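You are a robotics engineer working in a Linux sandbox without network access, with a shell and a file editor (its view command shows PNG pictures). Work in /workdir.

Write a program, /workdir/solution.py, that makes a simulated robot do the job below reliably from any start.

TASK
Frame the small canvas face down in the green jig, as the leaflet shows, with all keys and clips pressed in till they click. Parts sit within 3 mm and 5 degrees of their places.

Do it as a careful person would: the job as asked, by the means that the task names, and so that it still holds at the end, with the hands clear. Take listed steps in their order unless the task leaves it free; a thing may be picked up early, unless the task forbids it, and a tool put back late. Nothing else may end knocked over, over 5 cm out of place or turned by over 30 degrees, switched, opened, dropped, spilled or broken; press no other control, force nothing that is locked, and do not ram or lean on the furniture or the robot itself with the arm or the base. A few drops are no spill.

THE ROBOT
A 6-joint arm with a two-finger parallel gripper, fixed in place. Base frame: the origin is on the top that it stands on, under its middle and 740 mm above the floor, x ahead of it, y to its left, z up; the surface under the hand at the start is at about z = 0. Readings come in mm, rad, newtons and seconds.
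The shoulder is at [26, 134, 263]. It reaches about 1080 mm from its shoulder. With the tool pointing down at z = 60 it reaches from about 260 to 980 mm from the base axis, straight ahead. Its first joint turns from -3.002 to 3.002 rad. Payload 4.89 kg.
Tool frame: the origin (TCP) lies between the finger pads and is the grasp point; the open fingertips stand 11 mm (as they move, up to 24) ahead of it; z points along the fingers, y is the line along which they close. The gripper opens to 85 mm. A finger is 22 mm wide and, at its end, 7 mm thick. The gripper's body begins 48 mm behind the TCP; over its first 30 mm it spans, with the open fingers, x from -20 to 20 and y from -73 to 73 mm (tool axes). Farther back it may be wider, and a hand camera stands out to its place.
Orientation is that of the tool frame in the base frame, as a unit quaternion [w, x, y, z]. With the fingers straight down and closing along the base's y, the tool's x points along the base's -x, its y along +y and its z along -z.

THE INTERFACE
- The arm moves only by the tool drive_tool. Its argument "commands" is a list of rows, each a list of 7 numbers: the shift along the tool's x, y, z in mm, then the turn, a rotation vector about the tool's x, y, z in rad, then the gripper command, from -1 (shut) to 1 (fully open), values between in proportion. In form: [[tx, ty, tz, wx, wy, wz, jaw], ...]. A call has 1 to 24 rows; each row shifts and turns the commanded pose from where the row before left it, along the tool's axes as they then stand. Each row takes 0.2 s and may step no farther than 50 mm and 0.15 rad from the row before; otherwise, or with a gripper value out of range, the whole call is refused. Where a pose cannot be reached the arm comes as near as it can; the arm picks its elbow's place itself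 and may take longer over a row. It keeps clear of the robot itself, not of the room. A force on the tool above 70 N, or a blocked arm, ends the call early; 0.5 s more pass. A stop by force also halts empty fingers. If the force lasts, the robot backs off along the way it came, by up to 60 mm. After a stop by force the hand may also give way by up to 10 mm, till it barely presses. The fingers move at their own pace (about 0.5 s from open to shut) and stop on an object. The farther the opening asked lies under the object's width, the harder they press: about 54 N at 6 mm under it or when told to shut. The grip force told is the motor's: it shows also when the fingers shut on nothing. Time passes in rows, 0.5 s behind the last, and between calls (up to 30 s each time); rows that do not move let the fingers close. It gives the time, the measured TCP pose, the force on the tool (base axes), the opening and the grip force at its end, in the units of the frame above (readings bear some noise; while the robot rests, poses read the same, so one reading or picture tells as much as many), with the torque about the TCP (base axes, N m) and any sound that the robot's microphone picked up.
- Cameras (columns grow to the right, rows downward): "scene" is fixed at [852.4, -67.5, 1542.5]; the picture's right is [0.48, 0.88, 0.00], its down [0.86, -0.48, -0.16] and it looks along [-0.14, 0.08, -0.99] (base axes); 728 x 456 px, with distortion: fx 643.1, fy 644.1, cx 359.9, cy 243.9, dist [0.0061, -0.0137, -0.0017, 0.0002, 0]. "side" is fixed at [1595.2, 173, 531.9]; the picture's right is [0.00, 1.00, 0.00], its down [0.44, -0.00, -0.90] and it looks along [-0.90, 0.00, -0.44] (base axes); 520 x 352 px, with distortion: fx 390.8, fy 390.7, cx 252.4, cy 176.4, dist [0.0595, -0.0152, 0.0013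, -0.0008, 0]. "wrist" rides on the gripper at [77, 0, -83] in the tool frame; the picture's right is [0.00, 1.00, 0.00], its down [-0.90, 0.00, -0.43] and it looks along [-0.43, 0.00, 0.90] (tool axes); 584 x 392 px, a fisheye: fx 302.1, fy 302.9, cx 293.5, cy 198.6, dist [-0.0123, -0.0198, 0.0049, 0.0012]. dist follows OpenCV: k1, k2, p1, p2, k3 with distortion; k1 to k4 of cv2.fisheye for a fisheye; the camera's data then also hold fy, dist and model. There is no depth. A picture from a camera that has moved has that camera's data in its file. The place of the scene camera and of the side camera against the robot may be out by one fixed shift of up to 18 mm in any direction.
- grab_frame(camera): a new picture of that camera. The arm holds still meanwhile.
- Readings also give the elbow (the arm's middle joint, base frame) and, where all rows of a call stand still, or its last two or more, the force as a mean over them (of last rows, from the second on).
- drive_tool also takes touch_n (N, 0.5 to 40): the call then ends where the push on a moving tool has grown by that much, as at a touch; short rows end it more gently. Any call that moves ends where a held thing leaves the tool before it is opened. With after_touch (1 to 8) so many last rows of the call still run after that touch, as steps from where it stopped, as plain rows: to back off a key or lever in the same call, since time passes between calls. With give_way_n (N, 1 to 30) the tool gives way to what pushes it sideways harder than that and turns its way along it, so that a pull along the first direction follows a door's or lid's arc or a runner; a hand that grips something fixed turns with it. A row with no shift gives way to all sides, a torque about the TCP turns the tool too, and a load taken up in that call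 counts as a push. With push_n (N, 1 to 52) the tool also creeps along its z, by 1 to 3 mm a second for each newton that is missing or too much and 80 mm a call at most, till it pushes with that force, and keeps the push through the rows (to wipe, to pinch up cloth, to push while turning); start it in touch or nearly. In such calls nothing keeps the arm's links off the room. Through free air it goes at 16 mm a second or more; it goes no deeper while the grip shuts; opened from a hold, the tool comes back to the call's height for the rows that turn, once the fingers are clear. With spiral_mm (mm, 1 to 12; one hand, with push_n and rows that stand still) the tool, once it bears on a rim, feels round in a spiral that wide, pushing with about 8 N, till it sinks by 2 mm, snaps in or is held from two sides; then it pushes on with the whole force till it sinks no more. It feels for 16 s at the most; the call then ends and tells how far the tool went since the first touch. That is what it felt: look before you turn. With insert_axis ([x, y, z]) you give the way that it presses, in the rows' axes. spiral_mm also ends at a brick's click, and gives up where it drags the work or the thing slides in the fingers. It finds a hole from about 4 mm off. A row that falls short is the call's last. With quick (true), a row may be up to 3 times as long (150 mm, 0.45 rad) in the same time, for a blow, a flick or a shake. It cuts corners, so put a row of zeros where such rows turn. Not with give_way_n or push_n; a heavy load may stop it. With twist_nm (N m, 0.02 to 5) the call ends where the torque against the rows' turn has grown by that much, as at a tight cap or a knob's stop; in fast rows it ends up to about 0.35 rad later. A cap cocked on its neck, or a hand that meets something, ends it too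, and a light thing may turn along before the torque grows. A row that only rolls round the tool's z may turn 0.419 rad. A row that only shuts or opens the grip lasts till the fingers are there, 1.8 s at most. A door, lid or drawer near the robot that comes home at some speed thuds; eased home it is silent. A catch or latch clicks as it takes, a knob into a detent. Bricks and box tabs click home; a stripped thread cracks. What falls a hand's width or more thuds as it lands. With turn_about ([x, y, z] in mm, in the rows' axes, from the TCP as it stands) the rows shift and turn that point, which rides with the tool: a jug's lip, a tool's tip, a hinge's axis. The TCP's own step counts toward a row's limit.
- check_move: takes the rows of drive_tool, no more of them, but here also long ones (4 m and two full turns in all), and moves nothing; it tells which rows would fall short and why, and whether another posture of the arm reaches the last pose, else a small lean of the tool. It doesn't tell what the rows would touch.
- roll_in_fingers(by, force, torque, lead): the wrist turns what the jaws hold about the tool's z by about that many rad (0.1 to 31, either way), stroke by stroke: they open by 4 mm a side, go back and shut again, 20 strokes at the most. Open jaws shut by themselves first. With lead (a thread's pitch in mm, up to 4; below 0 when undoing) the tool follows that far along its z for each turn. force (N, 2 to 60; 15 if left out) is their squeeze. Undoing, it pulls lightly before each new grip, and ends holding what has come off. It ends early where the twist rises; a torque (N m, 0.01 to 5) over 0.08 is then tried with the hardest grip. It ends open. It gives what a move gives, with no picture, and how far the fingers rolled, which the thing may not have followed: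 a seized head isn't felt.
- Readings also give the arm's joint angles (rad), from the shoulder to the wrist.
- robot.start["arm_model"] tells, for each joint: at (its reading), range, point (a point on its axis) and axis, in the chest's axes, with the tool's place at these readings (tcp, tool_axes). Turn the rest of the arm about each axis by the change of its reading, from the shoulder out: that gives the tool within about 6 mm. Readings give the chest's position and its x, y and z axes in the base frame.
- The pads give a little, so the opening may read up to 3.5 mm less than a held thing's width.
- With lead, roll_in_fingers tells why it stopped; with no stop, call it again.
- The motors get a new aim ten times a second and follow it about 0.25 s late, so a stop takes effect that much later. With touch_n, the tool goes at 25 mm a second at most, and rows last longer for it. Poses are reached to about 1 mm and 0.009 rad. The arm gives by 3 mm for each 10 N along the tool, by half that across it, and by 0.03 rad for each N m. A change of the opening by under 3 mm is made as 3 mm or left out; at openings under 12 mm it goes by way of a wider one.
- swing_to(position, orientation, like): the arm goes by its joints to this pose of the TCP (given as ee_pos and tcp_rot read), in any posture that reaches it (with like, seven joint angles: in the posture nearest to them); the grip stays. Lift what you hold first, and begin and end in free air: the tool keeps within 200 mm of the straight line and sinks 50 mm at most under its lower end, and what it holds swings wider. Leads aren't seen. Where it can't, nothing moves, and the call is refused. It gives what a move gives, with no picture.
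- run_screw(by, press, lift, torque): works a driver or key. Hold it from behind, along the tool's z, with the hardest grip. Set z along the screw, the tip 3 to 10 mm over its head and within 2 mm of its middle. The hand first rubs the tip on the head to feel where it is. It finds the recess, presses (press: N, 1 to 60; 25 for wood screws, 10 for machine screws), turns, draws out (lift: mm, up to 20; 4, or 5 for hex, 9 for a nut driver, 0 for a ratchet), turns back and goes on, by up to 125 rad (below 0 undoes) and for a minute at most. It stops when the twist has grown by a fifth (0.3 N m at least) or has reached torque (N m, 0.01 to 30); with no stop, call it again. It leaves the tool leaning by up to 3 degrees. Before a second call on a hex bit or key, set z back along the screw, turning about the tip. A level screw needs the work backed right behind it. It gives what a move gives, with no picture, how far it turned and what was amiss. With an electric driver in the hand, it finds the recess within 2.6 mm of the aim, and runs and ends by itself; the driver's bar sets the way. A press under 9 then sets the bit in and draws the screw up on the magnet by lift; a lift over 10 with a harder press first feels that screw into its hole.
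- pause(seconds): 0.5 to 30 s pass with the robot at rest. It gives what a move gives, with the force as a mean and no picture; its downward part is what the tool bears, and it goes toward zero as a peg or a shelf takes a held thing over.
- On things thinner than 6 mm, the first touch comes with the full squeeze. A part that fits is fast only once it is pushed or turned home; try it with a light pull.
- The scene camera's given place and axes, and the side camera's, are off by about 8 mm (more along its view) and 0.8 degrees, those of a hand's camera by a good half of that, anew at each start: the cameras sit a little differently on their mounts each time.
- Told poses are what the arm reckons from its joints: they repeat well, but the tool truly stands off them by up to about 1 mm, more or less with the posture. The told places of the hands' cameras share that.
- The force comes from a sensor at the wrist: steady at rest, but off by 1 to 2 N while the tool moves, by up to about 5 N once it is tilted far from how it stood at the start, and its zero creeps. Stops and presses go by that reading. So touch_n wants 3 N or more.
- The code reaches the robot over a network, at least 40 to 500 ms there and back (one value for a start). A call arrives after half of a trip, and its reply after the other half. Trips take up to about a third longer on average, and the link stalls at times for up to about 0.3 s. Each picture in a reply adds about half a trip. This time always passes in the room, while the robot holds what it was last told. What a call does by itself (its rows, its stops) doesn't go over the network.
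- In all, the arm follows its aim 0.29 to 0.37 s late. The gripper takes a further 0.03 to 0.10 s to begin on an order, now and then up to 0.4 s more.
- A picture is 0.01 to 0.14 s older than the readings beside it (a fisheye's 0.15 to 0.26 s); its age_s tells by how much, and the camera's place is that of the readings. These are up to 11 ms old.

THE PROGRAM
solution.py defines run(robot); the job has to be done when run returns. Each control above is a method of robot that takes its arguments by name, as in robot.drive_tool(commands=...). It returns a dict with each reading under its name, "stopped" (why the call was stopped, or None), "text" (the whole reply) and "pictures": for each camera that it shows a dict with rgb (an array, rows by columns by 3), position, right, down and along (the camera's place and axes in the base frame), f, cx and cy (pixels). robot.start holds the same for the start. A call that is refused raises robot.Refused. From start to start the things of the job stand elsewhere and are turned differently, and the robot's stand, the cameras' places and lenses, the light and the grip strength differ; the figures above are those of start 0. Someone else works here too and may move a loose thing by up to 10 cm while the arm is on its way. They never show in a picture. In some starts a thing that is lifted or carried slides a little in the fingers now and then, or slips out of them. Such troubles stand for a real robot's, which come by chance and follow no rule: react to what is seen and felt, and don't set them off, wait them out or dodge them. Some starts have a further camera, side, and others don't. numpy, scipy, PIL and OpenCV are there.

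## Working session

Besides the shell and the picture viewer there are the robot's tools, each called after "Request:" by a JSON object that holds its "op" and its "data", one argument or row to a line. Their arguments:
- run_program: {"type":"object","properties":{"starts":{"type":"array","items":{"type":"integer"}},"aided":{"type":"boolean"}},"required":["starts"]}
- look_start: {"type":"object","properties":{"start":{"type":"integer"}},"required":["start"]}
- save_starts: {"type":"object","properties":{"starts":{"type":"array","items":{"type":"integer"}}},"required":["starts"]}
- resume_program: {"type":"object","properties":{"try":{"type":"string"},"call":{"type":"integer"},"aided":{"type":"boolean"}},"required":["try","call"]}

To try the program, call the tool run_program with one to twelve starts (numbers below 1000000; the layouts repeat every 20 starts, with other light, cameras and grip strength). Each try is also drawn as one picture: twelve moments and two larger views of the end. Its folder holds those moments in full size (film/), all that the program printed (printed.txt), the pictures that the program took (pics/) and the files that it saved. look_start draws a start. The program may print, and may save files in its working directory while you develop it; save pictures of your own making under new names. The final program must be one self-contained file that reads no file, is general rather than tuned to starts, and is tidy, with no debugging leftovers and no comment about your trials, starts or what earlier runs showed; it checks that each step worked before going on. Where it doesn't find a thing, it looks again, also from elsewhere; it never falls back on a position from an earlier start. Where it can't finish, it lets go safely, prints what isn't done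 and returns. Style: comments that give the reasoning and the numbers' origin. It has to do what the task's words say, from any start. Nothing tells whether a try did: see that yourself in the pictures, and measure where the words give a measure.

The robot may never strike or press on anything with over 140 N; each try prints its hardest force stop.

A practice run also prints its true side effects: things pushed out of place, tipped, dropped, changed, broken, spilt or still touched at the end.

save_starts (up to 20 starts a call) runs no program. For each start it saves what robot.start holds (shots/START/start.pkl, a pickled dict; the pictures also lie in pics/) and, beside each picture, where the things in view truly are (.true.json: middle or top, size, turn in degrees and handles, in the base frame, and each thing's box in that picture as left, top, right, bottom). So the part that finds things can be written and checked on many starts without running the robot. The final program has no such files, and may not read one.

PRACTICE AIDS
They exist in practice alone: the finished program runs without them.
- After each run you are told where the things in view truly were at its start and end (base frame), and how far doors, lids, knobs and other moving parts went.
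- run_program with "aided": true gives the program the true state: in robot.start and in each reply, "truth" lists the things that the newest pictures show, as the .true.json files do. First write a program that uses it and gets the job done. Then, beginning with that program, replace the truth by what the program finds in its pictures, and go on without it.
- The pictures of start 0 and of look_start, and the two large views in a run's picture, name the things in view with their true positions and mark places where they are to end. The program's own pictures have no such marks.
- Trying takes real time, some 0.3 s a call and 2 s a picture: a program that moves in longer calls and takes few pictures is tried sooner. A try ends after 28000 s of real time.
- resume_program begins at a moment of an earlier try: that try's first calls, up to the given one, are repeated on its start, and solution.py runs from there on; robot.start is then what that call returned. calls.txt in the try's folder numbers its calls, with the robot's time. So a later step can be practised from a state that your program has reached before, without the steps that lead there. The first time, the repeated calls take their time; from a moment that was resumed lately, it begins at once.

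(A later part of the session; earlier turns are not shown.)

```bash
cd /workdir; cat src/p3*.py src/p4*.py
```

```text
# ----------------------------------------------------------------------------------------
# Pictures
# ----------------------------------------------------------------------------------------

def wiggle(x):
    """A small change of pose: three shifts, then three turns."""
    return shift(*x[:3]) @ turn(*x[3:6])


class View:
    """One picture with its camera. `mount` corrects the told place of the camera."""

    def __init__(self, picture, mount=np.eye(4), gain=1.0):
        self.rgb = picture["rgb"].astype(np.float32) * np.float32(gain)
        self.told = np.eye(4)
        self.told[:3] = np.column_stack([picture[k] for k in ("right", "down", "along", "position")])
        self.pose = self.told @ mount
        self.focal = np.array([picture["f"], picture.get("fy", picture["f"])])
        self.middle = np.array([picture["cx"], picture["cy"]])
        self.bend = picture.get("dist", np.zeros(5))
        self.fisheye = picture.get("model") == "fisheye"
        rows, columns = np.indices(self.rgb.shape[:2])
        # The fisheye's picture fades to black a little over 1 rad from its axis.
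        self.usable = (np.hypot(columns - self.middle[0], rows - self.middle[1])
                       < 1.02 * self.focal[0]).astype(np.uint8)
        self.usable[:3] = self.usable[-3:] = self.usable[:, :3] = self.usable[:, -3:] = 0
        self.field = self.usable  # what the hand leaves in view
        self.channels = {}

    def project(self, points, pose=None):
        pose = self.pose if pose is None else pose
        p = (points - pose[:3, 3]) @ pose[:3, :3]
        off, k = np.hypot(p[..., 0], p[..., 1]) + 1e-9, self.bend
        angle = np.minimum(np.arctan2(off, p[..., 2]), 1.4)
        if self.fisheye:
            a = angle * angle
            radius = angle * (1 + a * (k[0] + a * (k[1] + a * (k[2] + a * k[3]))))
        else:
            radius = np.tan(angle)  # the fixed camera only gives first guesses
        return self.middle + self.focal * p[..., :2] * (radius / off)[..., None]

    def scale(self, point):
        """Pixels to the mm at a point."""
        return self.focal[0] / norm(point - self.pose[:3, 3])

    def hide(self, points, margin=3):
        hull = cv2.convexHull(self.project(points).round().astype(np.int32))
        cv2.fillConvexPoly(self.usable, hull, 0)
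        cv2.polylines(self.usable, [hull], True, 0, 2 * margin + 1)

    def hide_sheet(self, box):
        """Piece by piece, as the lens bends a long edge."""
        count = np.ceil(box.half / 35).astype(int)
        for piece in lattice(*map(range, count)):
            corners = (2 * (piece + lattice([0, 1], [0, 1], [0, 1])) / count - 1) * box.half
            self.hide(apply(box.pose, corners), 1)

    def hide_hand(self, tool, opening):
        fingers = finger_points(opening)
        for side in (-1, 1):
            self.hide(apply(tool, fingers[side * fingers[:, 1] > 0]))
            linkage = lattice([-18, 18], side * np.array([opening / 2 + 3, opening / 2 + 32]),
                              [finger_reach(opening) - 37, -60])
            self.hide(apply(tool, linkage))
        self.hide(apply(tool, lattice([-20, 20], [-60, 60], [-48, -60])))
        self.field = self.usable.copy()

    def shows(self, pixels):
        column, row = np.moveaxis(pixels.round().astype(int), -1, 0)
        return self.usable[row.clip(0, len(self.usable) - 1), column.clip(0, self.usable.shape[1] - 1)] > 0

    def channel(self, mix):
        """The picture in a colour mix: weights for red, green and blue, or a function of the view."""
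        if not callable(mix):
            return self.rgb @ np.float32(mix)
        if mix not in self.channels:
            self.channels[mix] = mix(self)
        return self.channels[mix]

    def from_above(self, image, points):
        """The image as it lies on a grid of points, and where that is in view."""
        pixels = self.project(points).astype(np.float32)
        return cv2.remap(image, pixels[..., 0], pixels[..., 1], cv2.INTER_LINEAR), self.shows(pixels)


def ground_grid(pose, size, cell):
    """Points of a grid round a pose; columns run along its x, rows along its y."""
    x, y = (np.arange(-round(s / 2 / cell), round(s / 2 / cell) + 1) * cell for s in size)
    return apply(pose, np.dstack([*np.meshgrid(x, y), np.zeros((len(y), len(x)))]))


class Outline:
    """Edges of a thing's flat faces, as points with their outward directions. The face is
    the brighter side of each edge in the colour mix. `holes` are dark within, and single
    `lines` have the face on their left. With `pale_sides` an edge does not show where the
    side below it is in view."""

    def __init__(self, mix, faces, holes=(), lines=(), spacing=8.0, pale_sides=False):
        self.mix, self.faces, self.holes, self.pale_sides = mix, faces, holes, pale_sides
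        edges = [(a, b, UP) for a, b in np.array(lines, float)]
        for corners, sign in [(f, 1) for f in faces] + [(h, -1) for h in holes]:
            following = np.roll(corners, -1, 0)
            edges += [(a, b, sign * np.cross(corners, following).sum(0)) for a, b in zip(corners, following)]
        points, outward = [], []
        for a, b, normal in edges:
            count = max(1, round(norm(b - a) / min(spacing, max(2.5, norm(b - a) / 4))))
            out = np.cross(b - a, normal)
            points += [a + (b - a) * t for t in np.linspace(0, 1, count + 2)[1:-1]]
            outward += [out / norm(out)] * count
        self.points, self.outward = np.array(points), np.array(outward)


def find_edges(view, image, points, outward, along, reach):
    """For points on a model's edges: the picture's edges within `reach` mm of them.
    Returns the places, the edges' normals, and which points were seen and found."""
    pixels = view.project(points)
    tangent = view.project(points + 0.5 * along) - pixels
    normal = tangent[:, ::-1] * [1, -1] / norm(tangent, axis=1, keepdims=True)
    stride = np.sum(normal * (view.project(points + outward) - pixels), 1)
    normal *= np.sign(stride)[:, None]
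    span = np.clip(np.abs(stride) * reach, 1.5, 30.0)
    steps = np.arange(-math.ceil(span.max()) - 2, math.ceil(span.max()) + 2.1, 0.5)
    probes = pixels[:, None] + normal[:, None] * steps[:, None]
    profile = map_coordinates(image, [probes[..., 1], probes[..., 0]], order=1, mode="nearest")
    drop = profile[:, :-4] - profile[:, 4:]  # over 2 pixels
    steps = steps[2:-2]
    peak = (drop >= np.roll(drop, 1, 1)) & (drop > np.roll(drop, -1, 1)) & (np.abs(steps) <= span[:, None])
    best = np.argmax(peak * drop * (1 - 0.4 * (steps / span[:, None]) ** 2).clip(0), 1).clip(1, len(steps) - 2)
    index = np.arange(len(points))
    before, top, after = (drop[index, best + k] for k in (-1, 0, 1))
    offset = steps[best] + 0.25 * (before - after) / np.minimum(before - 2 * top + after, -1e-6)
    seen = view.shows(pixels)
    places = pixels + normal * offset.clip(-31, 31)[:, None]
    # An edge must drop by a sixth of the bright side, which grain and wood figure do not.
    found = seen & peak[index, best] & (top > 0.16 * profile[index, best] + 3) & view.shows(places)
    return places, normal, seen, found


def fit_outline(outline, pose, views, leeway, reaches=(6, 3, 1.5, 1.5), mount_leeway=None):
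    """Moves a pose till the outline lies on the edges in the views. `leeway` is how far each
    of its six freedoms is expected to be off; `mount_leeway` frees the camera's mount too.
    Returns the pose, the share of the visible edge points that agree, and the mount's change."""
    spread = np.r_[leeway, np.zeros(6) if mount_leeway is None else mount_leeway]
    free = np.flatnonzero(spread)
    images = [cv2.GaussianBlur(view.channel(outline.mix), (0, 0), 0.7) for view in views]
    x, share = np.zeros(12), 0.0
    for reach in reaches:
        now, mount = pose @ wiggle(x), wiggle(x[6:])
        points, outward = apply(now, outline.points), outline.outward @ now[:3, :3].T
        edges = []
        for view, image in zip(views, images):
            kept, view.pose = view.pose, view.pose @ mount
            places, normal, seen, found = find_edges(view, image, points, outward, np.cross(now[:3, 2], outward), reach)
            if outline.pale_sides:
                seen &= np.sum((view.pose[:3, 3] - points) * outward, 1) < 0
            edges.append((places, normal, seen, found & seen))
            view.pose = kept

        def misses(x):
            points, mount = apply(pose @ wiggle(x), outline.points), wiggle(x[6:])
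            return np.concatenate([np.sum((view.project(points[found], view.pose @ mount) - places[found])
                                          * normal[found], 1)
                                   for view, (places, normal, _, found) in zip(views, edges)])

        miss = misses(x)
        if len(miss) < 8:
            return pose, 0.0, np.eye(4)
        slopes = np.column_stack([(misses(x + 0.01 * spread[k] * np.eye(12)[k]) - miss) / 0.01 for k in free])
        step = np.zeros(len(free))
        for width in np.geomspace(max(0.5, reach), 0.4, 8):  # outliers lose weight bit by bit
            weight = 4 / (1 + ((miss + slopes @ step) / width) ** 2) / (1 + width ** 2)
            step = -np.linalg.solve(slopes.T * weight @ slopes + np.eye(len(free)),
                                    slopes.T * weight @ miss + x[free] / spread[free])
        x[free] += step * spread[free]
        share = np.sum(np.abs(misses(x)) < 1.2) / sum(seen.sum() for _, _, seen, _ in edges)
    return pose @ wiggle(x), share, wiggle(x[6:])


# ----------------------------------------------------------------------------------------
# The things: sizes in mm, measured with the hand camera and the jaws
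# ----------------------------------------------------------------------------------------

# Colour mixes (red, green, blue) in which a material stands out from its surroundings.
WOOD = (1.0, -0.7, 1.0)    # brass and the green plate come out as dark as the bench
WARM = (1.0, 0.0, -0.6)    # wood and gilding alike
WHITE = (0.0, 0.0, 1.0)    # wood and brass have little blue
BENCH_GREY = 60.0          # pictures are scaled so that the bench is this bright


def brass(view):
    """Polished brass shows anything from olive to white, so on the dark bench brightness counts.
    Near wood or cloth only its hue does: that mix is zero for both of them, but grainier."""
    red, green, blue = np.moveaxis(cv2.GaussianBlur(view.rgb, (0, 0), 0.8), -1, 0)
    bright, yellow = view.channel((0.3, 0.7, -0.7)), view.channel((0.3, 0.7, -0.85))
    hue = 3 * (green - blue - 0.83 * (red - green))
    pale = np.uint8((red > 1.3 * BENCH_GREY) & (hue < 0.45 * yellow))
    zoom = view.pose[2, 3] / view.focal[0] / BAR_CELL
    pale = cv2.dilate(backdrop(cv2.resize(pale, None, fx=zoom, fy=zoom)), np.ones((25, 25)))
    on_pale = np.minimum(yellow, hue).clip(0.15 * BENCH_GREY) + 0.15 * BENCH_GREY  # level with the bench
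    return np.where(cv2.resize(pale, red.shape[::-1]), on_pale, bright)


# The jig is screwed to the bench; in its axes (x along it, y to the back) the top spans this.
BENCH_MIDDLE, BENCH_HALF = np.array([0.0, 125.0]), np.array([600.0, 350.0])
PLATE_TOP, BLOCK_TOP = 12.0, 22.2
MOULDING_WIDTH, MOULDING_HEIGHT, LIP_WIDTH, LIP_HEIGHT = 34.0, 24.0, 7.0, 6.0
FRAME_LENGTH, FRAME_WIDTH = 310.0, 250.0
FRAME_TOP = PLATE_TOP + MOULDING_HEIGHT
HOLE_OFFSET = 2.0  # the clip's hole lies so far inward of a moulding's middle line
KEY_HEIGHT, CANVAS_HEIGHT, CLOTH_TOP, CROSSBAR_WIDTH, STRETCHER_WIDTH = 16.0, 18.0, 3.0, 22.0, 28.0
KNOB_WIDTH, KNOB_TOP, TAB_THICKNESS, PIN_LENGTH = 14.0, 12.0, 1.6, 10.0
# The leaflet's origin is the middle of its front edge; BOARD has y up its face.
BOARD = shift(z=2.0) @ turn(x=rad(60))
BOARD_WIDTH, BOARD_LENGTH, FOOT_DEPTH = 420.0, 303.0, 193.0


def at_height(corners, z):
    return np.c_[corners, np.full(len(corners), z)]


def rectangle(x0, x1, y0, y1, z):
    return at_height([(x0, y0), (x1, y0), (x1, y1), (x0, y1)], z)


def circle(x, y, radius, z, sides=10):
    angles = np.arange(sides) * math.tau / sides
    return at_height(np.c_[x + radius * np.cos(angles), y + radius * np.sin(angles)], z)


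def moulding_outline(length):
    """Origin under the middle of the body, y toward the lip. Each mitre has half a dovetail
    slot, 10.4 deep, that widens from 7.6 to 15."""
    middle = np.array([length / 2 - 17, 0.0])
    along, into = np.array([-1, 1]) / math.sqrt(2), np.array([-1, -1]) / math.sqrt(2)
    end = np.array([(length / 2, -17), middle - 3.8 * along, middle - 7.5 * along + 10.4 * into,
                    middle + 7.5 * along + 10.4 * into, middle + 3.8 * along, (length / 2 - 34, 17)])
    return Outline(WOOD, [at_height(np.vstack([end, end[::-1] * [-1, 1]]), MOULDING_HEIGHT)],
                   [circle(0, HOLE_OFFSET, 3.4, MOULDING_HEIGHT)], spacing=20)


def moulding_silhouette(length):
    """For the view from between the fingers, which misses the ends. There the gilded lip may be
    as pale as the wood, so its far edge is used, against the ground."""
    x, lip = length / 2 - 40, 17 + LIP_WIDTH
    sides = [[(-x, -17, MOULDING_HEIGHT), (x, -17, MOULDING_HEIGHT)], [(x, lip, LIP_HEIGHT), (-x, lip, LIP_HEIGHT)]]
    return Outline(WARM, [], [circle(0, HOLE_OFFSET, 3.4, MOULDING_HEIGHT)], sides, spacing=3)


BLOCK = np.array([(155.8, 125.8), (105.8, 125.8), (105.8, 143.4), (173.4, 143.4), (173.4, 75.8), (155.8, 75.8)])
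JIG = Outline(WOOD, [at_height(BLOCK * corner, BLOCK_TOP) for corner in lattice([-1, 1], [-1, 1])])
SCREWS = at_height(lattice([-164.6, 164.6], [-134.6, 134.6]), BLOCK_TOP)  # brass, in the blocks' corners
NOTCH = np.array([(180, 75.8), (155.8, 75.8), (155.8, 125.8), (105.8, 125.8), (105.8, 150)])
GREEN_FACE = at_height(np.vstack([NOTCH, NOTCH[::-1] * [-1, 1], -NOTCH, NOTCH[::-1] * [1, -1]]), 0)
HOLDER = Outline(WOOD, [rectangle(-105, 105, -25, 25, 16)], [circle(x, 0, 3.7, 16) for x in (-75, -25, 25, 75)])
CANVAS = Outline(WHITE, [rectangle(-120, 120, -90, 90, CANVAS_HEIGHT)], pale_sides=True)
LEAFLET = Outline(WHITE, [rectangle(-BOARD_WIDTH / 2, BOARD_WIDTH / 2, 0, BOARD_LENGTH, 0)], spacing=15)
SLOT = Outline(WOOD, [], [at_height([(10.4, -7.5), (10.4, 7.5), (0, 3.8), (-10.4, 7.5), (-10.4, -7.5), (0, -3.8)], 0)])
HOLE = Outline(WOOD, [], [circle(0, 0, 3.3, 0, 16)])
KEY_FACE = Outline(WHITE, [at_height([(10, -7.2), (10, 7.2), (0, 3.6), (-10, 7.2), (-10, -7.2), (0, -3.6)], 8)])
FRAME = Outline(WOOD, [rectangle(-155, 155, -125, 125, FRAME_TOP)],
                [rectangle(-121, 121, -91, 91, FRAME_TOP)], spacing=12)


class Solid:
    """A small part made of convex prisms, to be drawn and compared with pictures. Each
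    prism comes with an anchor; drawing the far anchors first hides what should be hidden."""

    def __init__(self, mix, prisms, attitudes):
        self.mix, self.attitudes = mix, attitudes
        self.anchors = np.array([anchor for _, _, _, anchor in prisms], float)
        self.corners, self.faces, normals = np.zeros((0, 3)), [], []
        for k, (base, z0, z1, _) in enumerate(prisms):
            base, n, first = np.asarray(base, float)[:, :2], len(base), len(self.corners)
            self.corners = np.vstack([self.corners, at_height(base, z0), at_height(base, z1)])
            faces = [np.arange(n), n + np.arange(n)]
            faces += [np.array([i, (i + 1) % n, n + (i + 1) % n, n + i]) for i in range(n)]
            self.faces += [(k, first + face) for face in faces]
            sides = np.cross(at_height(np.roll(base, -1, 0) - base, 0), UP)
            normals += [-UP, UP, *(sides / norm(sides, axis=1, keepdims=True))]
        self.normals = np.array(normals)
        self.on_face = self.corners[[face[0] for _, face in self.faces]]
        self.middle = (self.corners.min(0) + self.corners.max(0)) / 2

    def resting(self, attitude, point):
        """The pose with its middle over a point and its lowest corner at that point's height."""
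        corners = apply(attitude, self.corners - self.middle)
        return shift(*point) @ shift(z=-corners[:, 2].min()) @ attitude @ shift(*-self.middle)

    def draw(self, view, pose, origin, size):
        """Two layers for a square of the picture: cover, and light from above."""
        eye = apply(inv(pose), view.pose[:3, 3])
        pixels = (((view.project(apply(pose, self.corners)) - origin) * 3 + 1) * 16).round().astype(np.int32)
        light = (self.normals @ pose[2, :3]).clip(0) * 255
        facing = np.sum((eye - self.on_face) * self.normals, 1) > 0
        layers = np.zeros((3 * size, 3 * size, 2), np.uint8)
        for prism in np.argsort(-norm(self.anchors - eye, axis=1)):
            for (k, face), shown, shade in zip(self.faces, facing, light):
                if k == prism and shown:
                    cv2.fillConvexPoly(layers, pixels[face], (255, shade), shift=4)
        small = cv2.resize(layers, (size, size), interpolation=cv2.INTER_AREA)
        return cv2.GaussianBlur(small.astype(np.float32) / 255, (0, 0), 1.1)


# The key's origin is its middle, x its long axis. It stands, lies on a side or is on end.
KEY = Solid(WHITE, [([(0, -3.6), (10, -7.2), (10, 7.2), (0, 3.6)], -8, 8, (5, 0, 0)),
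                    ([(0, 3.6), (-10, 7.2), (-10, -7.2), (0, -3.6)], -8, 8, (-5, 0, 0))],
            [np.eye(4), turn(x=math.pi / 2), turn(y=math.pi / 2)])
# The clip's origin is on its pin, under the tab; x runs along the tab, z toward the knob.
# It lies on either side, leans on something or stands on its knob; it rests on its pin and
# either end of the tab, hangs on an edge, or rests on its knob with the tab straight up.
CLIP = Solid(brass, [(circle(0, 0, 2.8, 0, 12), -PIN_LENGTH, 0, (0, 0, -0.8)),
                     (rectangle(-7, 27, -7, 7, 0), 0, TAB_THICKNESS, (0, 0, 0.8)),
                     (circle(0, 0, KNOB_WIDTH / 2, 0, 16), TAB_THICKNESS, KNOB_TOP, (0, 0, 2.4))],
             [turn(x=rad(a)) for a in (90, -90, 125, -125, 55, -55, 180)] + [turn(y=rad(a)) for a in (22, 0, -66, -90)])
# Attitudes that tip any way, about 30 degrees apart, for a part that leans on something.
TIPPED = [turn(x=rad(x)) @ turn(y=rad(y)) for y in (-60, -30, 0, 30, 60)
          for x in range(0, 360, 30 if abs(y) < 60 else 60)]
BARS = [cv2.line(np.zeros((31, 31), np.uint8), (15 - x, 15 - y), (15 + x, 15 + y), 1)
        for x, y in circle(0, 0, 15, 0, 36)[:18, :2].round().astype(int).tolist()]
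BAR_CELL = 1.5  # mm a pixel, which makes the bars longer than any small part


def backdrop(image):
    """What is long or wide in an image: bench, plate, mouldings and their edges."""
    return np.max([cv2.morphologyEx(image, cv2.MORPH_OPEN, bar) for bar in BARS], 0)


class Patch:
    """The square of a picture round a small part, in that part's colour mix, less the backdrop.
    What is darker than the backdrop says nothing: shadows, or white for a brass part."""

    def __init__(self, view, solid, point, radius):
        self.view, self.solid = view, solid
        self.size = 2 * math.ceil(radius * view.scale(point)) + 1
        self.origin = view.project(point).round() - self.size // 2
        margin = math.ceil(30 * view.scale(point))
        steps = np.arange(-margin, self.size + margin)
        pixels = self.origin + np.dstack(np.meshgrid(steps, steps))
        image = cv2.GaussianBlur(view.channel(solid.mix), (0, 0), 0.7)
        image = cv2.remap(image, pixels.astype(np.float32), None, cv2.INTER_NEAREST)
        usable = view.shows(pixels)
        image[~usable] = np.percentile(image[usable], 30) if usable.any() else 0.0
        cells = round(len(steps) / view.scale(point) / BAR_CELL)
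        behind = backdrop(cv2.resize(image, (cells, cells), interpolation=cv2.INTER_AREA))
        inner = np.s_[margin:-margin, margin:-margin]
        self.image, self.usable = np.maximum(image - cv2.resize(behind, image.shape), 0)[inner], usable[inner]

    def draw(self, pose):
        return self.solid.draw(self.view, pose, self.origin, self.size)

    def near(self, pose, margin=4.0):
        """The pixels on and just round the part, so that its neighbours do not count."""
        cover = (self.draw(pose)[..., 0] < 0.3).astype(np.uint8)
        return self.usable & (cv2.distanceTransform(cover, cv2.DIST_L2, 3) < margin * self.view.scale(pose[:3, 3]))

    def colour(self, pose):
        """Mean colour of the brighter third of what the part covers."""
        row, column = np.nonzero((self.draw(pose)[..., 0] > 0.6) & self.usable)
        colours = self.view.rgb[row + int(self.origin[1]), column + int(self.origin[0])]
        return colours[np.argsort(-colours[:, 1])[:1 + len(colours) // 3]].mean(0) if len(colours) else np.ones(3)

    def misses(self, pose, pixels):
        """What the drawing leaves unexplained; the squares sum to 1 where it explains nothing."""
        wanted = self.image[pixels] - self.image[pixels].mean()
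        layers = self.draw(pose)[pixels]
        layers = layers - layers.mean(0)
        weights = np.linalg.solve(layers.T @ layers + 1e-3 * np.eye(2), layers.T @ wanted)
        if weights.sum() < 0:
            weights *= 0
        return (wanted - layers @ weights) / (norm(wanted) + 1e-6)


def fit_solid(solid, pose, views, leeway, rounds=6):
    """Moves a pose, about the part's middle and along the base axes, till the drawing matches
    the views. Returns it with the share of the contrast that it explains."""
    centre = apply(pose, solid.middle)
    pivot = shift(*centre)
    patches = [Patch(view, solid, centre, 28) for view in views]
    spread, free = np.array(leeway, float), np.flatnonzero(leeway)
    probe = np.array([0.35, 0.35, 0.35, 0.03, 0.03, 0.03])  # about a pixel's worth each

    def placed(x):
        return pivot @ wiggle(x) @ inv(pivot) @ pose

    x, match = np.zeros(6), 0.0
    for _ in range(rounds):
        areas = [(patch, patch.near(placed(x))) for patch in patches]
        areas = [(patch, pixels) for patch, pixels in areas if pixels.sum() > 40]
        if not areas:
            return pose, 0.0

        def misses(x):
            return np.concatenate([patch.misses(placed(x), pixels) for patch, pixels in areas])

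        miss = misses(x)
        match = 1 - miss @ miss / len(areas)
        slopes = np.column_stack([(misses(x + d) - misses(x - d)) / 2 for d in np.diag(probe)[free]])
        prior = 0.03 * probe[free] / spread[free]
        step = -np.linalg.solve(slopes.T @ slopes + np.diag(prior ** 2),
                                slopes.T @ miss + prior ** 2 * x[free] / probe[free])
        x[free] += (1.3 * step).clip(-5, 5) * probe[free]
        if np.abs(step).max() < 0.15:
            break
    return placed(x), match


def search_solid(solid, point, view, attitudes, reach=12.0, keep=4):
    """Tries each attitude at each turn near a point of the ground: [(match, pose)], best first."""
    centre = point + 8 * UP
    wide = Patch(view, solid, centre, 22 + reach)
    margin = round(reach * view.scale(centre))
    along_ground = inv((view.project(centre + np.eye(3)[:2]) - view.project(centre)).T)
    found = []
    for attitude in attitudes:
        tries = []
        for yaw in np.arange(0, math.tau, rad(15)):
            pose = solid.resting(turn(z=yaw) @ attitude, point)
            layers = solid.draw(view, pose, wide.origin + margin, wide.size - 2 * margin)
            # Bright on the lit faces, dark in a band round them, nothing asked farther out.
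            look = layers[..., 1] + 0.15 * layers[..., 0]
            look -= cv2.GaussianBlur(look, (0, 0), 3 * view.scale(centre))
            _, score, _, spot = cv2.minMaxLoc(cv2.matchTemplate(wide.image, look / norm(look), cv2.TM_CCORR))
            tries.append((score, shift(*along_ground @ (np.array(spot) - margin)) @ pose))
        found += sorted(tries, key=lambda t: -t[0])[:2]
    found.sort(key=lambda t: -t[0])
    fits = [fit_solid(solid, pose, [view], (3, 3, 0, 0, 0, 0.3), 4)[::-1] for _, pose in found[:keep]]
    return sorted(fits, key=lambda t: -t[0])


def fit_freely(solid, pose, views):
    """For a small part that may lean or hang on something: each attitude that suits the first
    view is slid along the line of sight till it suits the second, then set free altogether."""
    centre, fits = apply(pose, solid.middle), []
    ground = np.r_[centre[:2], apply(pose, solid.corners)[:, 2].min()]
    for _, guess in search_solid(solid, ground, views[0], solid.attitudes + TIPPED, keep=12):
        sight = apply(guess, solid.middle) - views[0].pose[:3, 3]
        patch = Patch(views[1], solid, apply(guess, solid.middle), 44)
        slid = [shift(*sight * height / sight[2]) @ guess for height in np.arange(-20, 21, 1.5)]
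        guess = max(slid, key=lambda pose: np.sum(patch.image * patch.draw(pose).sum(-1)))
        fits.append(fit_solid(solid, guess, views, (3, 3, 3, 0.25, 0.25, 0.25), 10))
    return max(fits, key=lambda fit: fit[1])
```

```bash
cd /workdir; cat src/p8*.py
```

```text
# ----------------------------------------------------------------------------------------
# Handling: taking, carrying and setting down parts, and making room for that
# ----------------------------------------------------------------------------------------

Plan = namedtuple("Plan", "part grasp goal worth")
LEAST_ROOM = 0.3  # the holds and the links' balls bring their own margins
# Places to look from, in the jig's axes; from 340 mm up each shows about 450 mm square.
RIGHT_SIDE = [(60, 190), (330, 330), (470, 130), (330, -60)]
LEFT_SIDE = [(-280, 20), (-460, -10), (-250, 260)]


class Handler(Workplace):
    def __init__(self, robot):
        super().__init__(robot)
        self.leaflet_home = None
        self.searched = 0  # looks spent on the part that is wanted now
        self.source = None  # how the held part lay before it was taken
        self.held_width = None  # what the jaws read on it, where it lies square in them
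        self.release = 85.0  # the opening that frees it
        self.trim = np.eye(4)  # what the commands must differ by to put it where it is meant

    # ---- planning

    def hold_room(self, poses, grasps, boxes):
        """The room for the arm with each hold (columns) on a part at each pose (rows), and above it."""
        tools = np.asarray(poses)[:, None] @ np.array([grasp.tool for grasp in grasps]).reshape(-1, 4, 4)
        openings, gap = np.array([grasp.opening for grasp in grasps]), np.zeros(tools.shape[:2])
        for opening in set(openings):
            these = tools[:, openings == opening].reshape(-1, 4, 4)
            gaps = np.minimum(self.room(these, opening, boxes), self.room(raised(these, 45), opening, boxes, 4))
            gap[:, openings == opening] = gaps.reshape(len(tools), -1)
        return gap

    def reachable(self, part, grasps, boxes):
        """The holds with room for the arm where the part lies, best first; room adds to their worth."""
        gaps = self.hold_room([part.pose], grasps, boxes)[0]
        grasps = [g._replace(worth=g.worth + 0.06 * min(gap, 5)) for g, gap in zip(grasps, gaps) if gap > LEAST_ROOM]
        return sorted(grasps, key=lambda grasp: -grasp.worth)

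    def can_take(self, part, boxes, rough=True):
        return any(self.reachable(part, grasps_of(part, faces, []), boxes)
                   for faces in [ANY_FACES[part.kind]] + [rough_faces(part)] * rough)

    def plan(self, part, grasps, goals, boxes):
        """The best of the reachable holds that also has room at one of the goals, which are
        listed in order of liking. Little rolling of the wrist is liked too, and a wrist that is
        not nearly straight, where it moves unsteadily. None if there is no such hold."""
        for first in range(0, len(grasps) if len(goals) else 0, 12):
            some = grasps[first:first + 12]
            room = self.hold_room(goals, some, boxes)
            if room.max() > LEAST_ROOM:
                tools = np.array([part.pose, *goals])[:, None] @ np.array([grasp.tool for grasp in some])
                side, roll = posture(tools.reshape(-1, 4, 4))[0].T[4:].reshape(2, *tools.shape[:2])
                worth = 0.02 * (np.minimum(room, 8) - 8 - np.abs(roll[1:] - roll[0])) + [grasp.worth for grasp in some]
                worth -= np.maximum(0.55 - np.sin(side[1:]), 0)
                worth = np.where(room > LEAST_ROOM, worth - np.linspace(0, 0.2, len(goals))[:, None], -np.inf)
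                row, column = np.unravel_index(worth.argmax(), worth.shape)
                return Plan(part, some[column], goals[row], worth.max())
        return None

    def free_spots(self, part, attitude, near, boxes):
        """Poses on the bare bench, nearest first, where the part can be taken from any side."""
        points = apply(self.jig, at_height(lattice(np.arange(-540, 541, 20), np.arange(-160, 421, 20)), 0))
        reach = norm((points - SHOULDER)[:, :2], axis=1)
        clear = np.min([box.gap(points + 8 * UP) for box in boxes], 0)
        spots, poses = [], []
        for point in sorted(points[(reach > 370) & (reach < 840) & (clear > 42)], key=lambda point: norm(point - near)):
            bearing = math.atan2(*(point - SHOULDER)[1::-1])
            hands = [hand_pose(point + 30 * UP, bearing + yaw) for yaw in (-1.6, 0, 1.6)]
            if any(norm(point - spot) < 55 for spot in spots) or self.room(hands, 32, boxes).min() < 0:
                continue
            turned = [turn(z=rad(yaw)) @ attitude for yaw in (0, 30, -30, 60, -60, 90, -90, 135, -135, 180)]
            if part.kind.small:
                here = [part.kind.look.resting(pose, point) for pose in turned]
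            else:
                here = [pose for pose in (level(point, yaw_of(pose)) for pose in turned)
                        if on_bench(self.jig, part.points(pose), 20).all()
                        and all(box.gap(part.points(pose)).min() > 20 for box in boxes)]
            spots += [point] * bool(here)
            poses += here
            if len(spots) >= 10:
                break
        return poses

    def plan_aside(self, part, boxes, avoid=(), pick=list):
        """A plan to lay a part on one of the free spots that `pick` leaves. A key is stood
        upright on the way and a clip laid on its side, where a hold allows that."""
        up = part.pose[2, :3]
        ways = [(new_up, ANY_FACES[part.kind]) for new_up in HANDY_WAYS_UP[part.kind] if new_up @ up > -0.5]
        ways.sort(key=lambda way: -way[0] @ up)
        ways += [(up, ANY_FACES[part.kind] + rough_faces(part))] * part.kind.small
        for new_up, faces in ways:
            planes = [ground_plane(part.kind, new_up, 0.9)] if part.kind.small else []
            grasps = self.reachable(part, grasps_of(part, faces, planes), boxes)
            spots = self.free_spots(part, righted(part.pose, new_up), part.point, boxes + list(avoid)) if grasps else []
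            plan = spots and self.plan(part, grasps, pick(spots), boxes)
            if plan:
                return plan
        return None

    # ---- finding a part again

    def inspect(self, part):
        """A fresh look from close by, for someone may have moved the part or its neighbours."""
        if not part.kind.small:
            self.arm.grip(85)
        view = self.look(part.point, 175 if part.kind.small else 320)
        self.update(view, [KEYS, CLIPS] if part.kind.small else COUNT, part)
        if part.view is not view:
            if part.best > 0.85 or not part.kind.small:
                self.forget(part)
                self.search_near(part.point)
            part.doubts, part.failures = part.doubts + 2, part.failures + 2
            raise Failed(f"a {part.kind.name} was not where it had been")
        if part.kind.small and (part.match < 0.9 or part.failures >= 1):
            self.size_up(part)

    def size_up(self, part):
        """A second look, from the side: it shows how a small part leans or hangs on something,
        and that a splash of paint is flat. After each failure another side is taken."""
        for count in round(part.failures) + np.arange(3):
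            side = apply(turn(z=2.4 * count), self.leaflet[:3, 1])
            views = [part.view, self.screen(self.look(part.point, 150, slant=0.6, toward=0.4 * side))]
            one, other = (view.pose[:3, 3] - part.point for view in views)
            if one @ other < math.cos(rad(20)) * norm(one) * norm(other):  # else they tell no depth
                break
        resting = fit_solid(part.kind.look, part.pose, views, (2, 2, 0, 0, 0, 0.1))
        leaning = fit_freely(part.kind.look, part.pose, views)
        pose, match = resting if resting[1] > leaning[1] - 0.045 else leaning
        # A part in the shade matches badly; once nothing better turns up, the jaws may try it.
        if max(match, leaning[1]) < max(0.78 - 0.04 * part.doubts, 0.62):
            part.doubts, part.failures = part.doubts + 1, part.failures + 1
            raise Failed(f"what seemed to be a {part.kind.name} does not look like one")
        # Nothing lies deeper than the bench; such an error is one along the line of sight.
        sight = apply(pose, part.kind.middle) - part.view.pose[:3, 3]
        part.pose = shift(*sight * max(0, -apply(pose, part.kind.look.corners)[:, 2].min()) / sight[2]) @ pose

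    def forget(self, part):
        if part in self.things:
            self.things.remove(part)

    def search_near(self, point):
        self.arm.grip(85)
        self.update(self.look(point * [1, 1, 0], 340))

    def search(self, kind):
        """Looks over the bench till a part of this kind turns up: from above, then under the
        leaflet's edges, then from nearer and aslant."""
        sides = LEFT_SIDE + RIGHT_SIDE if kind in (LONG, SHORT) else RIGHT_SIDE + LEFT_SIDE
        looks = [(spot, {}) for spot in sides + [(0, 0)]]
        for edge, inward in (((220, 110, 0), -X), ((-220, 110, 0), X), ((0, -10, 0), Y), ((0, 210, 0), -Y)):
            looks.append((apply(inv(self.jig) @ self.leaflet, edge)[:2],
                          dict(span=240, slant=0.4, toward=self.leaflet[:3, :3] @ inward)))
        looks += [(spot, dict(span=260, slant=0.3)) for spot in lattice([0, 220, -220, 440, -440], [0, 190, -140, 360])]
        for _ in looks:
            # The longer the search has lasted, the less is asked of what is worth a closer look.
            least = np.interp(self.searched, [0, 8, 12, len(looks)], [0.75, 0.62, 0.6, 0.5])
            most = 1 + self.searched // 8
            likely = [part for part in self.loose(kind) if part.best > 0.85 and part.doubts < 5]
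            missing = COUNT[kind] - len(likely) - sum(thing.placed and thing.kind is kind for thing in self.things)
            if likely and missing <= 0 or any(part.best > least and part.failures < most for part in self.loose(kind)):
                return
            spot, how = looks[self.searched % len(looks)]
            self.searched += 1
            self.survey([spot], **how)
        if not self.loose(kind):
            raise Failed(f"no {kind.name} is to be found")

    # ---- taking and setting down

    def take(self, part, grasp):
        """Looks once more from just above the part, then closes the jaws on it."""
        self.arm.grip(grasp.opening)
        hover = self.hover_height(part, grasp)
        self.travel(raised(part.pose @ grasp.tool, hover))
        view = self.screen(self.snap())
        look = part.kind.close_look
        if part.kind.small:
            pose, match = fit_solid(look, part.pose, [view], (1.5, 1.5, 0, 0, 0, 0.1), 3)
            pose, _ = fit_solid(look, pose, [part.view, view], (1.5, 1.5, 0, 0, 0, 0.1))
        else:
            pose, match, _ = fit_outline(look, part.pose, [view], (1.5, 1.5, 0, 0, 0, 0.01), (3, 2, 1.5))
        if match < 0.4 or distance(pose, part.pose) > 5:
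            part.failures += 0.3
            raise Failed(f"a {part.kind.name} was not where it had been")
        part.pose = pose
        self.close_on(part, grasp)

    def hover_height(self, part, grasp):
        """How far over its hold the hand has the fingertips 12 mm above the part."""
        return part.points()[:, 2].max() + 12 - apply(part.pose @ grasp.tool, finger_points(grasp.opening))[:, 2].min()

    def close_on(self, part, grasp):
        arm, tool, hover = self.arm, part.pose @ grasp.tool, self.hover_height(part, grasp)
        arm.settle(raised(tool, hover), 0.5)
        above = arm.aim
        try:
            if arm.nudge((2.5 - hover) * UP, 3.0, touch_n=4) and arm.pose[2, 3] > tool[2, 3] + 3.5:
                raise Failed(f"the fingers met something beside a {part.kind.name}")
            arm.settle(tool, 0.4, 2.0)
            arm.grip(0)
            # The pads give, so the opening may read up to 3.5 mm short.
            if not max(grasp.width - 3.5, 0.4) < arm.width < (grasp.width + 1.5 if grasp.width else grasp.opening - 2):
                raise Failed(f"the jaws did not close on a {part.kind.name} as they should")
        except Failed:
            part.failures += 1
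            arm.grip(grasp.opening)
            arm.move(above, 10)
            raise
        # Closing has centred the part and squared it to the pads; the rest is as measured.
        off = inv(tool) @ arm.pose
        self.grasp = grasp.tool @ shift(off[0, 3], 0, off[2, 3]) @ turn(y=turn_between(np.eye(4), off)[1])
        self.held, self.source, self.release, self.searched = part, part.pose, grasp.opening, 0
        self.held_width = arm.width if grasp.width else None
        part.seen(part.pose, 0.95)

    @property
    def held_pose(self):
        return self.arm.pose @ inv(self.grasp)

    def feel_hold(self):
        if self.arm.width < 0.8 or self.held_width and abs(self.arm.width - self.held_width) > 1.5:
            self.held_width = None
            raise Failed(f"a {self.held.kind.name} has slipped in the fingers")

    def bring(self, pose):
        """Carries the held part to about a pose in free air. A large part may have slid or turned
        in the plane of the pads, so it is looked at. Of a small one the camera sees too little
        to tell; there the feel of putting it in has to do."""
        self.travel(pose @ self.grasp)
        self.feel_hold()
        kind, reckoned = self.held.kind, self.held_pose
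        if kind.small:
            return
        closing = np.abs(self.grasp[:3, 1])
        leeway = np.r_[np.interp(closing, [0, 1], [4, 1]), np.interp(closing, [0, 1], [0.004, 0.06])]
        pose, share, _ = fit_outline(kind.close_look, reckoned, [self.snap()], leeway, (8, 5, 3, 2, 1.5))
        # A moulding's place is told by its width in the picture, which is only good to 2 mm.
        if kind is not PICTURE and distance(pose, reckoned) < 2.5:
            pose = moved(pose, reckoned[:3, 3])
        if share > 0.6:
            self.grasp = inv(pose) @ self.arm.pose

    def poise(self, pose):
        """Puts the held part exactly at a pose nearby."""
        self.arm.settle(pose @ self.grasp)
        self.trim = self.arm.aim @ inv(pose @ self.grasp)

    def guide(self, pose, step, **guard):
        """Moves the poised part on, `step` mm a row."""
        return self.arm.move(self.trim @ pose @ self.grasp, step, step / 100, **guard)

    def let_go(self):
        part, arm = self.held, self.arm
        part.pose = self.held_pose
        arm.grip(self.release)
        self.held = None
        arm.nudge(22 * UP, 8)

    def set_down(self, goal):
        self.bring(raised(goal, 14))
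        self.poise(raised(goal, 14))
        self.guide(raised(goal, -1), 2.5, touch_n=4)
        self.let_go()

    def set_aside(self, part, avoid=()):
        self.inspect(part)
        plan = self.plan_aside(part, self.boxes(part), avoid)
        if not plan:
            part.failures += 1
            raise Failed(f"a {part.kind.name} is in the way and out of reach")
        self.take(part, plan.grasp)
        self.set_down(plan.goal)

    def in_the_way(self, boxes):
        return [thing for thing in self.things if thing.credit > 0.76 and not thing.placed and thing.kind is not RACK
                and min(box.gap(thing.points()).min() for box in boxes) < 0]

    def recover(self, trouble):
        """After a failed step: the hand free, empty and in the air, and a lost part looked for."""
        arm, part = self.arm, self.held
        if not part:
            return self.back_off()
        part.pose = self.held_pose
        arm.nudge((15 + GIVE * max(arm.force[2], 0)) * UP, 5)
        if arm.width < 0.8 or "left the tool" in trouble:
            self.held = None
            self.forget(part)
            self.search_near(part.point)
        else:
            part.failures += 0.5
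            self.put_back()

    def put_back(self):
        """Lays the held part on a free spot, the same side up as before, or where it was."""
        part = self.held
        goals = self.free_spots(part, righted(part.pose, self.source[2, :3]), part.point, self.boxes()) + [self.source]
        room = self.room(np.array(goals) @ self.grasp, self.release, self.boxes(), -1)
        for goal in [goal for goal, gap in zip(goals, room) if gap > 0][:3] + [self.source]:
            try:
                return self.set_down(goal)
            except Failed:
                if self.arm.stopped:
                    raise
        raise Failed(f"there is no way to set the {part.kind.name} down")

    # ---- the leaflet

    def locate_leaflet(self):
        """Looks at the leaflet from in front."""
        self.arm.grip(85)
        for x, span in ((60, 330), (150, 300), (0, 380)):
            try:
                view = self.look(apply(self.leaflet @ BOARD, (x, 130, 0)), span, slant=0.7, toward=self.leaflet[:3, 1])
            except Failed:
                self.back_off()
                continue
            pose, share = find_leaflet([view], self.jig, self.leaflet)
            if share > 0.7:
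                self.leaflet = pose
                return

    def leaflet_places(self):
        """Other places for the leaflet: square behind the jig, or turned as it is now."""
        now = inv(self.jig) @ self.leaflet
        places = [level((x, y, 0), yaw) for x, y, yaw in
                  lattice(np.arange(-80, 201, 15), np.arange(170, 276, 15), np.radians([-6, 0, 6]))]
        places += [shift(x, y) @ now for x, y in lattice(np.arange(-90, 151, 15), np.arange(-60, 61, 15))]
        return self.jig @ np.array(places)

    def leaflet_ways(self, places):
        """Ways to the places, straight or round one corner: [(cost, stops)], shortest first."""
        now, ways = inv(self.jig) @ self.leaflet, []
        for place in inv(self.jig) @ places:
            cost = distance(now, place) + 150 * norm(turn_between(now, place))
            ways.append((cost, [place]))
            for corner in ((now[0, 3], place[1, 3], 0), (place[0, 3], now[1, 3], 0)):
                if min(norm(corner - now[:3, 3]), norm(corner - place[:3, 3])) > 20:
                    ways.append((cost + 30, [moved(place, corner), place]))
        return [(cost, [self.jig @ stop for stop in stops]) for cost, stops in sorted(ways, key=lambda way: way[0])]

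    def leaflet_path(self, stops, step):
        return [pose for a, b in zip([self.leaflet] + stops, stops) for pose in line(a, b, step, step / 500)]

    def swept(self, stops):
        return [Box(pose, (-BOARD_WIDTH / 2, 0, 0), (BOARD_WIDTH / 2, FOOT_DEPTH, 30))
                for pose in [self.leaflet] + self.leaflet_path(stops, 20)]

    def run_into(self, swept):
        """The loose parts that the leaflet would come too near to; it may move off from one."""
        gaps = [(thing, [box.gap(thing.points()).min() for box in swept])
                for thing in self.things
                if thing.credit > 0.76 and not thing.placed and norm(thing.point - swept[0].pose[:3, 3]) < 600]
        return [thing for thing, gap in gaps if min(gap) < min(6, gap[0] - 1)]

    def leaflet_grasp(self, stops):
        """A hold on the board's top edge that the arm can keep all the way, or None."""
        path = [self.leaflet] + self.leaflet_path(stops, 40)
        others = self.boxes(leaflet=False)
        edge = BOARD @ shift(0, BOARD_LENGTH - 24 + finger_reach(3), -1.5) @ turn(x=math.pi / 2)  # 24 mm of overlap
        tools = np.array([edge @ shift(x) @ turn(z=flip) for x in (80, 30, 130, -20, 180) for flip in (0, math.pi)])
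        room = np.min([self.room(pose @ tools @ shift(z=-back), 40, others + leaflet_boxes(pose, 0))
                       for pose in path for back in (0, 50)], 0)
        return tools[(np.minimum(room, 10) - 0.3 * np.arange(len(tools))).argmax()] if room.max() > 1 else None

    def shift_leaflet(self, places, helps, part=None):
        """Slides the leaflet to the nearest of the places that `helps`, judged by the boxes of
        all things with the leaflet there. The `part` that it is done for is not among these."""
        self.locate_leaflet()
        fixed = self.fixtures() + [box for thing in self.things if thing.kind is RACK for box in thing.boxes()]
        body = np.vstack([box.points(30) for box in leaflet_boxes(np.eye(4), 0)])

        def clearance(poses):
            points = np.vstack([apply(pose, body) for pose in poses])
            return np.array([box.gap(points).min() for box in fixed])

        least = np.minimum(np.minimum(clearance([self.leaflet]), clearance([self.leaflet_home])) - 1, 4)
        verdicts, best = {}, None
        for cost, stops in self.leaflet_ways(places):
            if best and cost > best[0]:
                break
            if not verdicts.get(stops[-1].tobytes(), True) or any(clearance(self.leaflet_path(stops, 30)) < least):
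                continue
            moving = self.run_into(self.swept(stops))
            cost += sum(70 if thing.kind.small else 200 for thing in moving)
            if best and cost > best[0]:
                continue
            place = stops[-1].tobytes()
            if place not in verdicts:
                verdicts[place] = helps(self.boxes(part, *moving, leaflet=False) + leaflet_boxes(stops[-1], 8))
            if verdicts[place] and self.leaflet_grasp(stops) is not None:
                best = cost, stops
        if not best:
            raise Failed("there is no better place for the leaflet")
        self.slide_leaflet(best[1])

    def slide_leaflet(self, stops):
        """The leaflet stays on the bench all the way, so it cannot be dropped."""
        arm = self.arm
        swept, after = self.swept(stops), leaflet_boxes(stops[-1], 8)
        # Parts that it would run into or hem in go first; one that cannot be taken is pushed along.
        near = self.in_the_way([Box(stops[-1], (-300, -80, 0), (300, 260, 50))])
        hemmed = [thing for thing in near if thing.kind.small
                  and not self.can_take(thing, self.boxes(thing, leaflet=False) + after, rough=False)]
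        for thing in dict.fromkeys(self.run_into(swept) + hemmed):
            movable = thing.failures < 2 and thing.kind is not RACK
            if movable and self.plan_aside(thing, self.boxes(thing), swept + after):
                self.set_aside(thing, swept + after)
        tool = self.leaflet_grasp(stops)
        if tool is None:
            raise Failed("the leaflet is out of reach")
        arm.grip(40)
        self.travel(self.leaflet @ tool @ shift(z=-50))
        try:
            if arm.move(self.leaflet @ tool, 4, touch_n=4):
                raise Failed("the fingers met the leaflet")
            arm.grip(0)
            if not 1 < arm.width < 6:
                raise Failed("the jaws did not close on the leaflet")
            tool = inv(self.leaflet) @ arm.aim
            try:
                if arm.follow(np.array(self.leaflet_path(stops, 5)) @ tool, touch_n=12):
                    raise Failed("the leaflet met something")
            finally:
                foot = arm.pose @ inv(tool)
                self.leaflet = level(foot[:3, 3] * [1, 1, 0], yaw_of(foot))
        finally:
            arm.grip(40)
            arm.move(arm.aim @ shift(z=-50), 10)
        self.locate_leaflet()
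```

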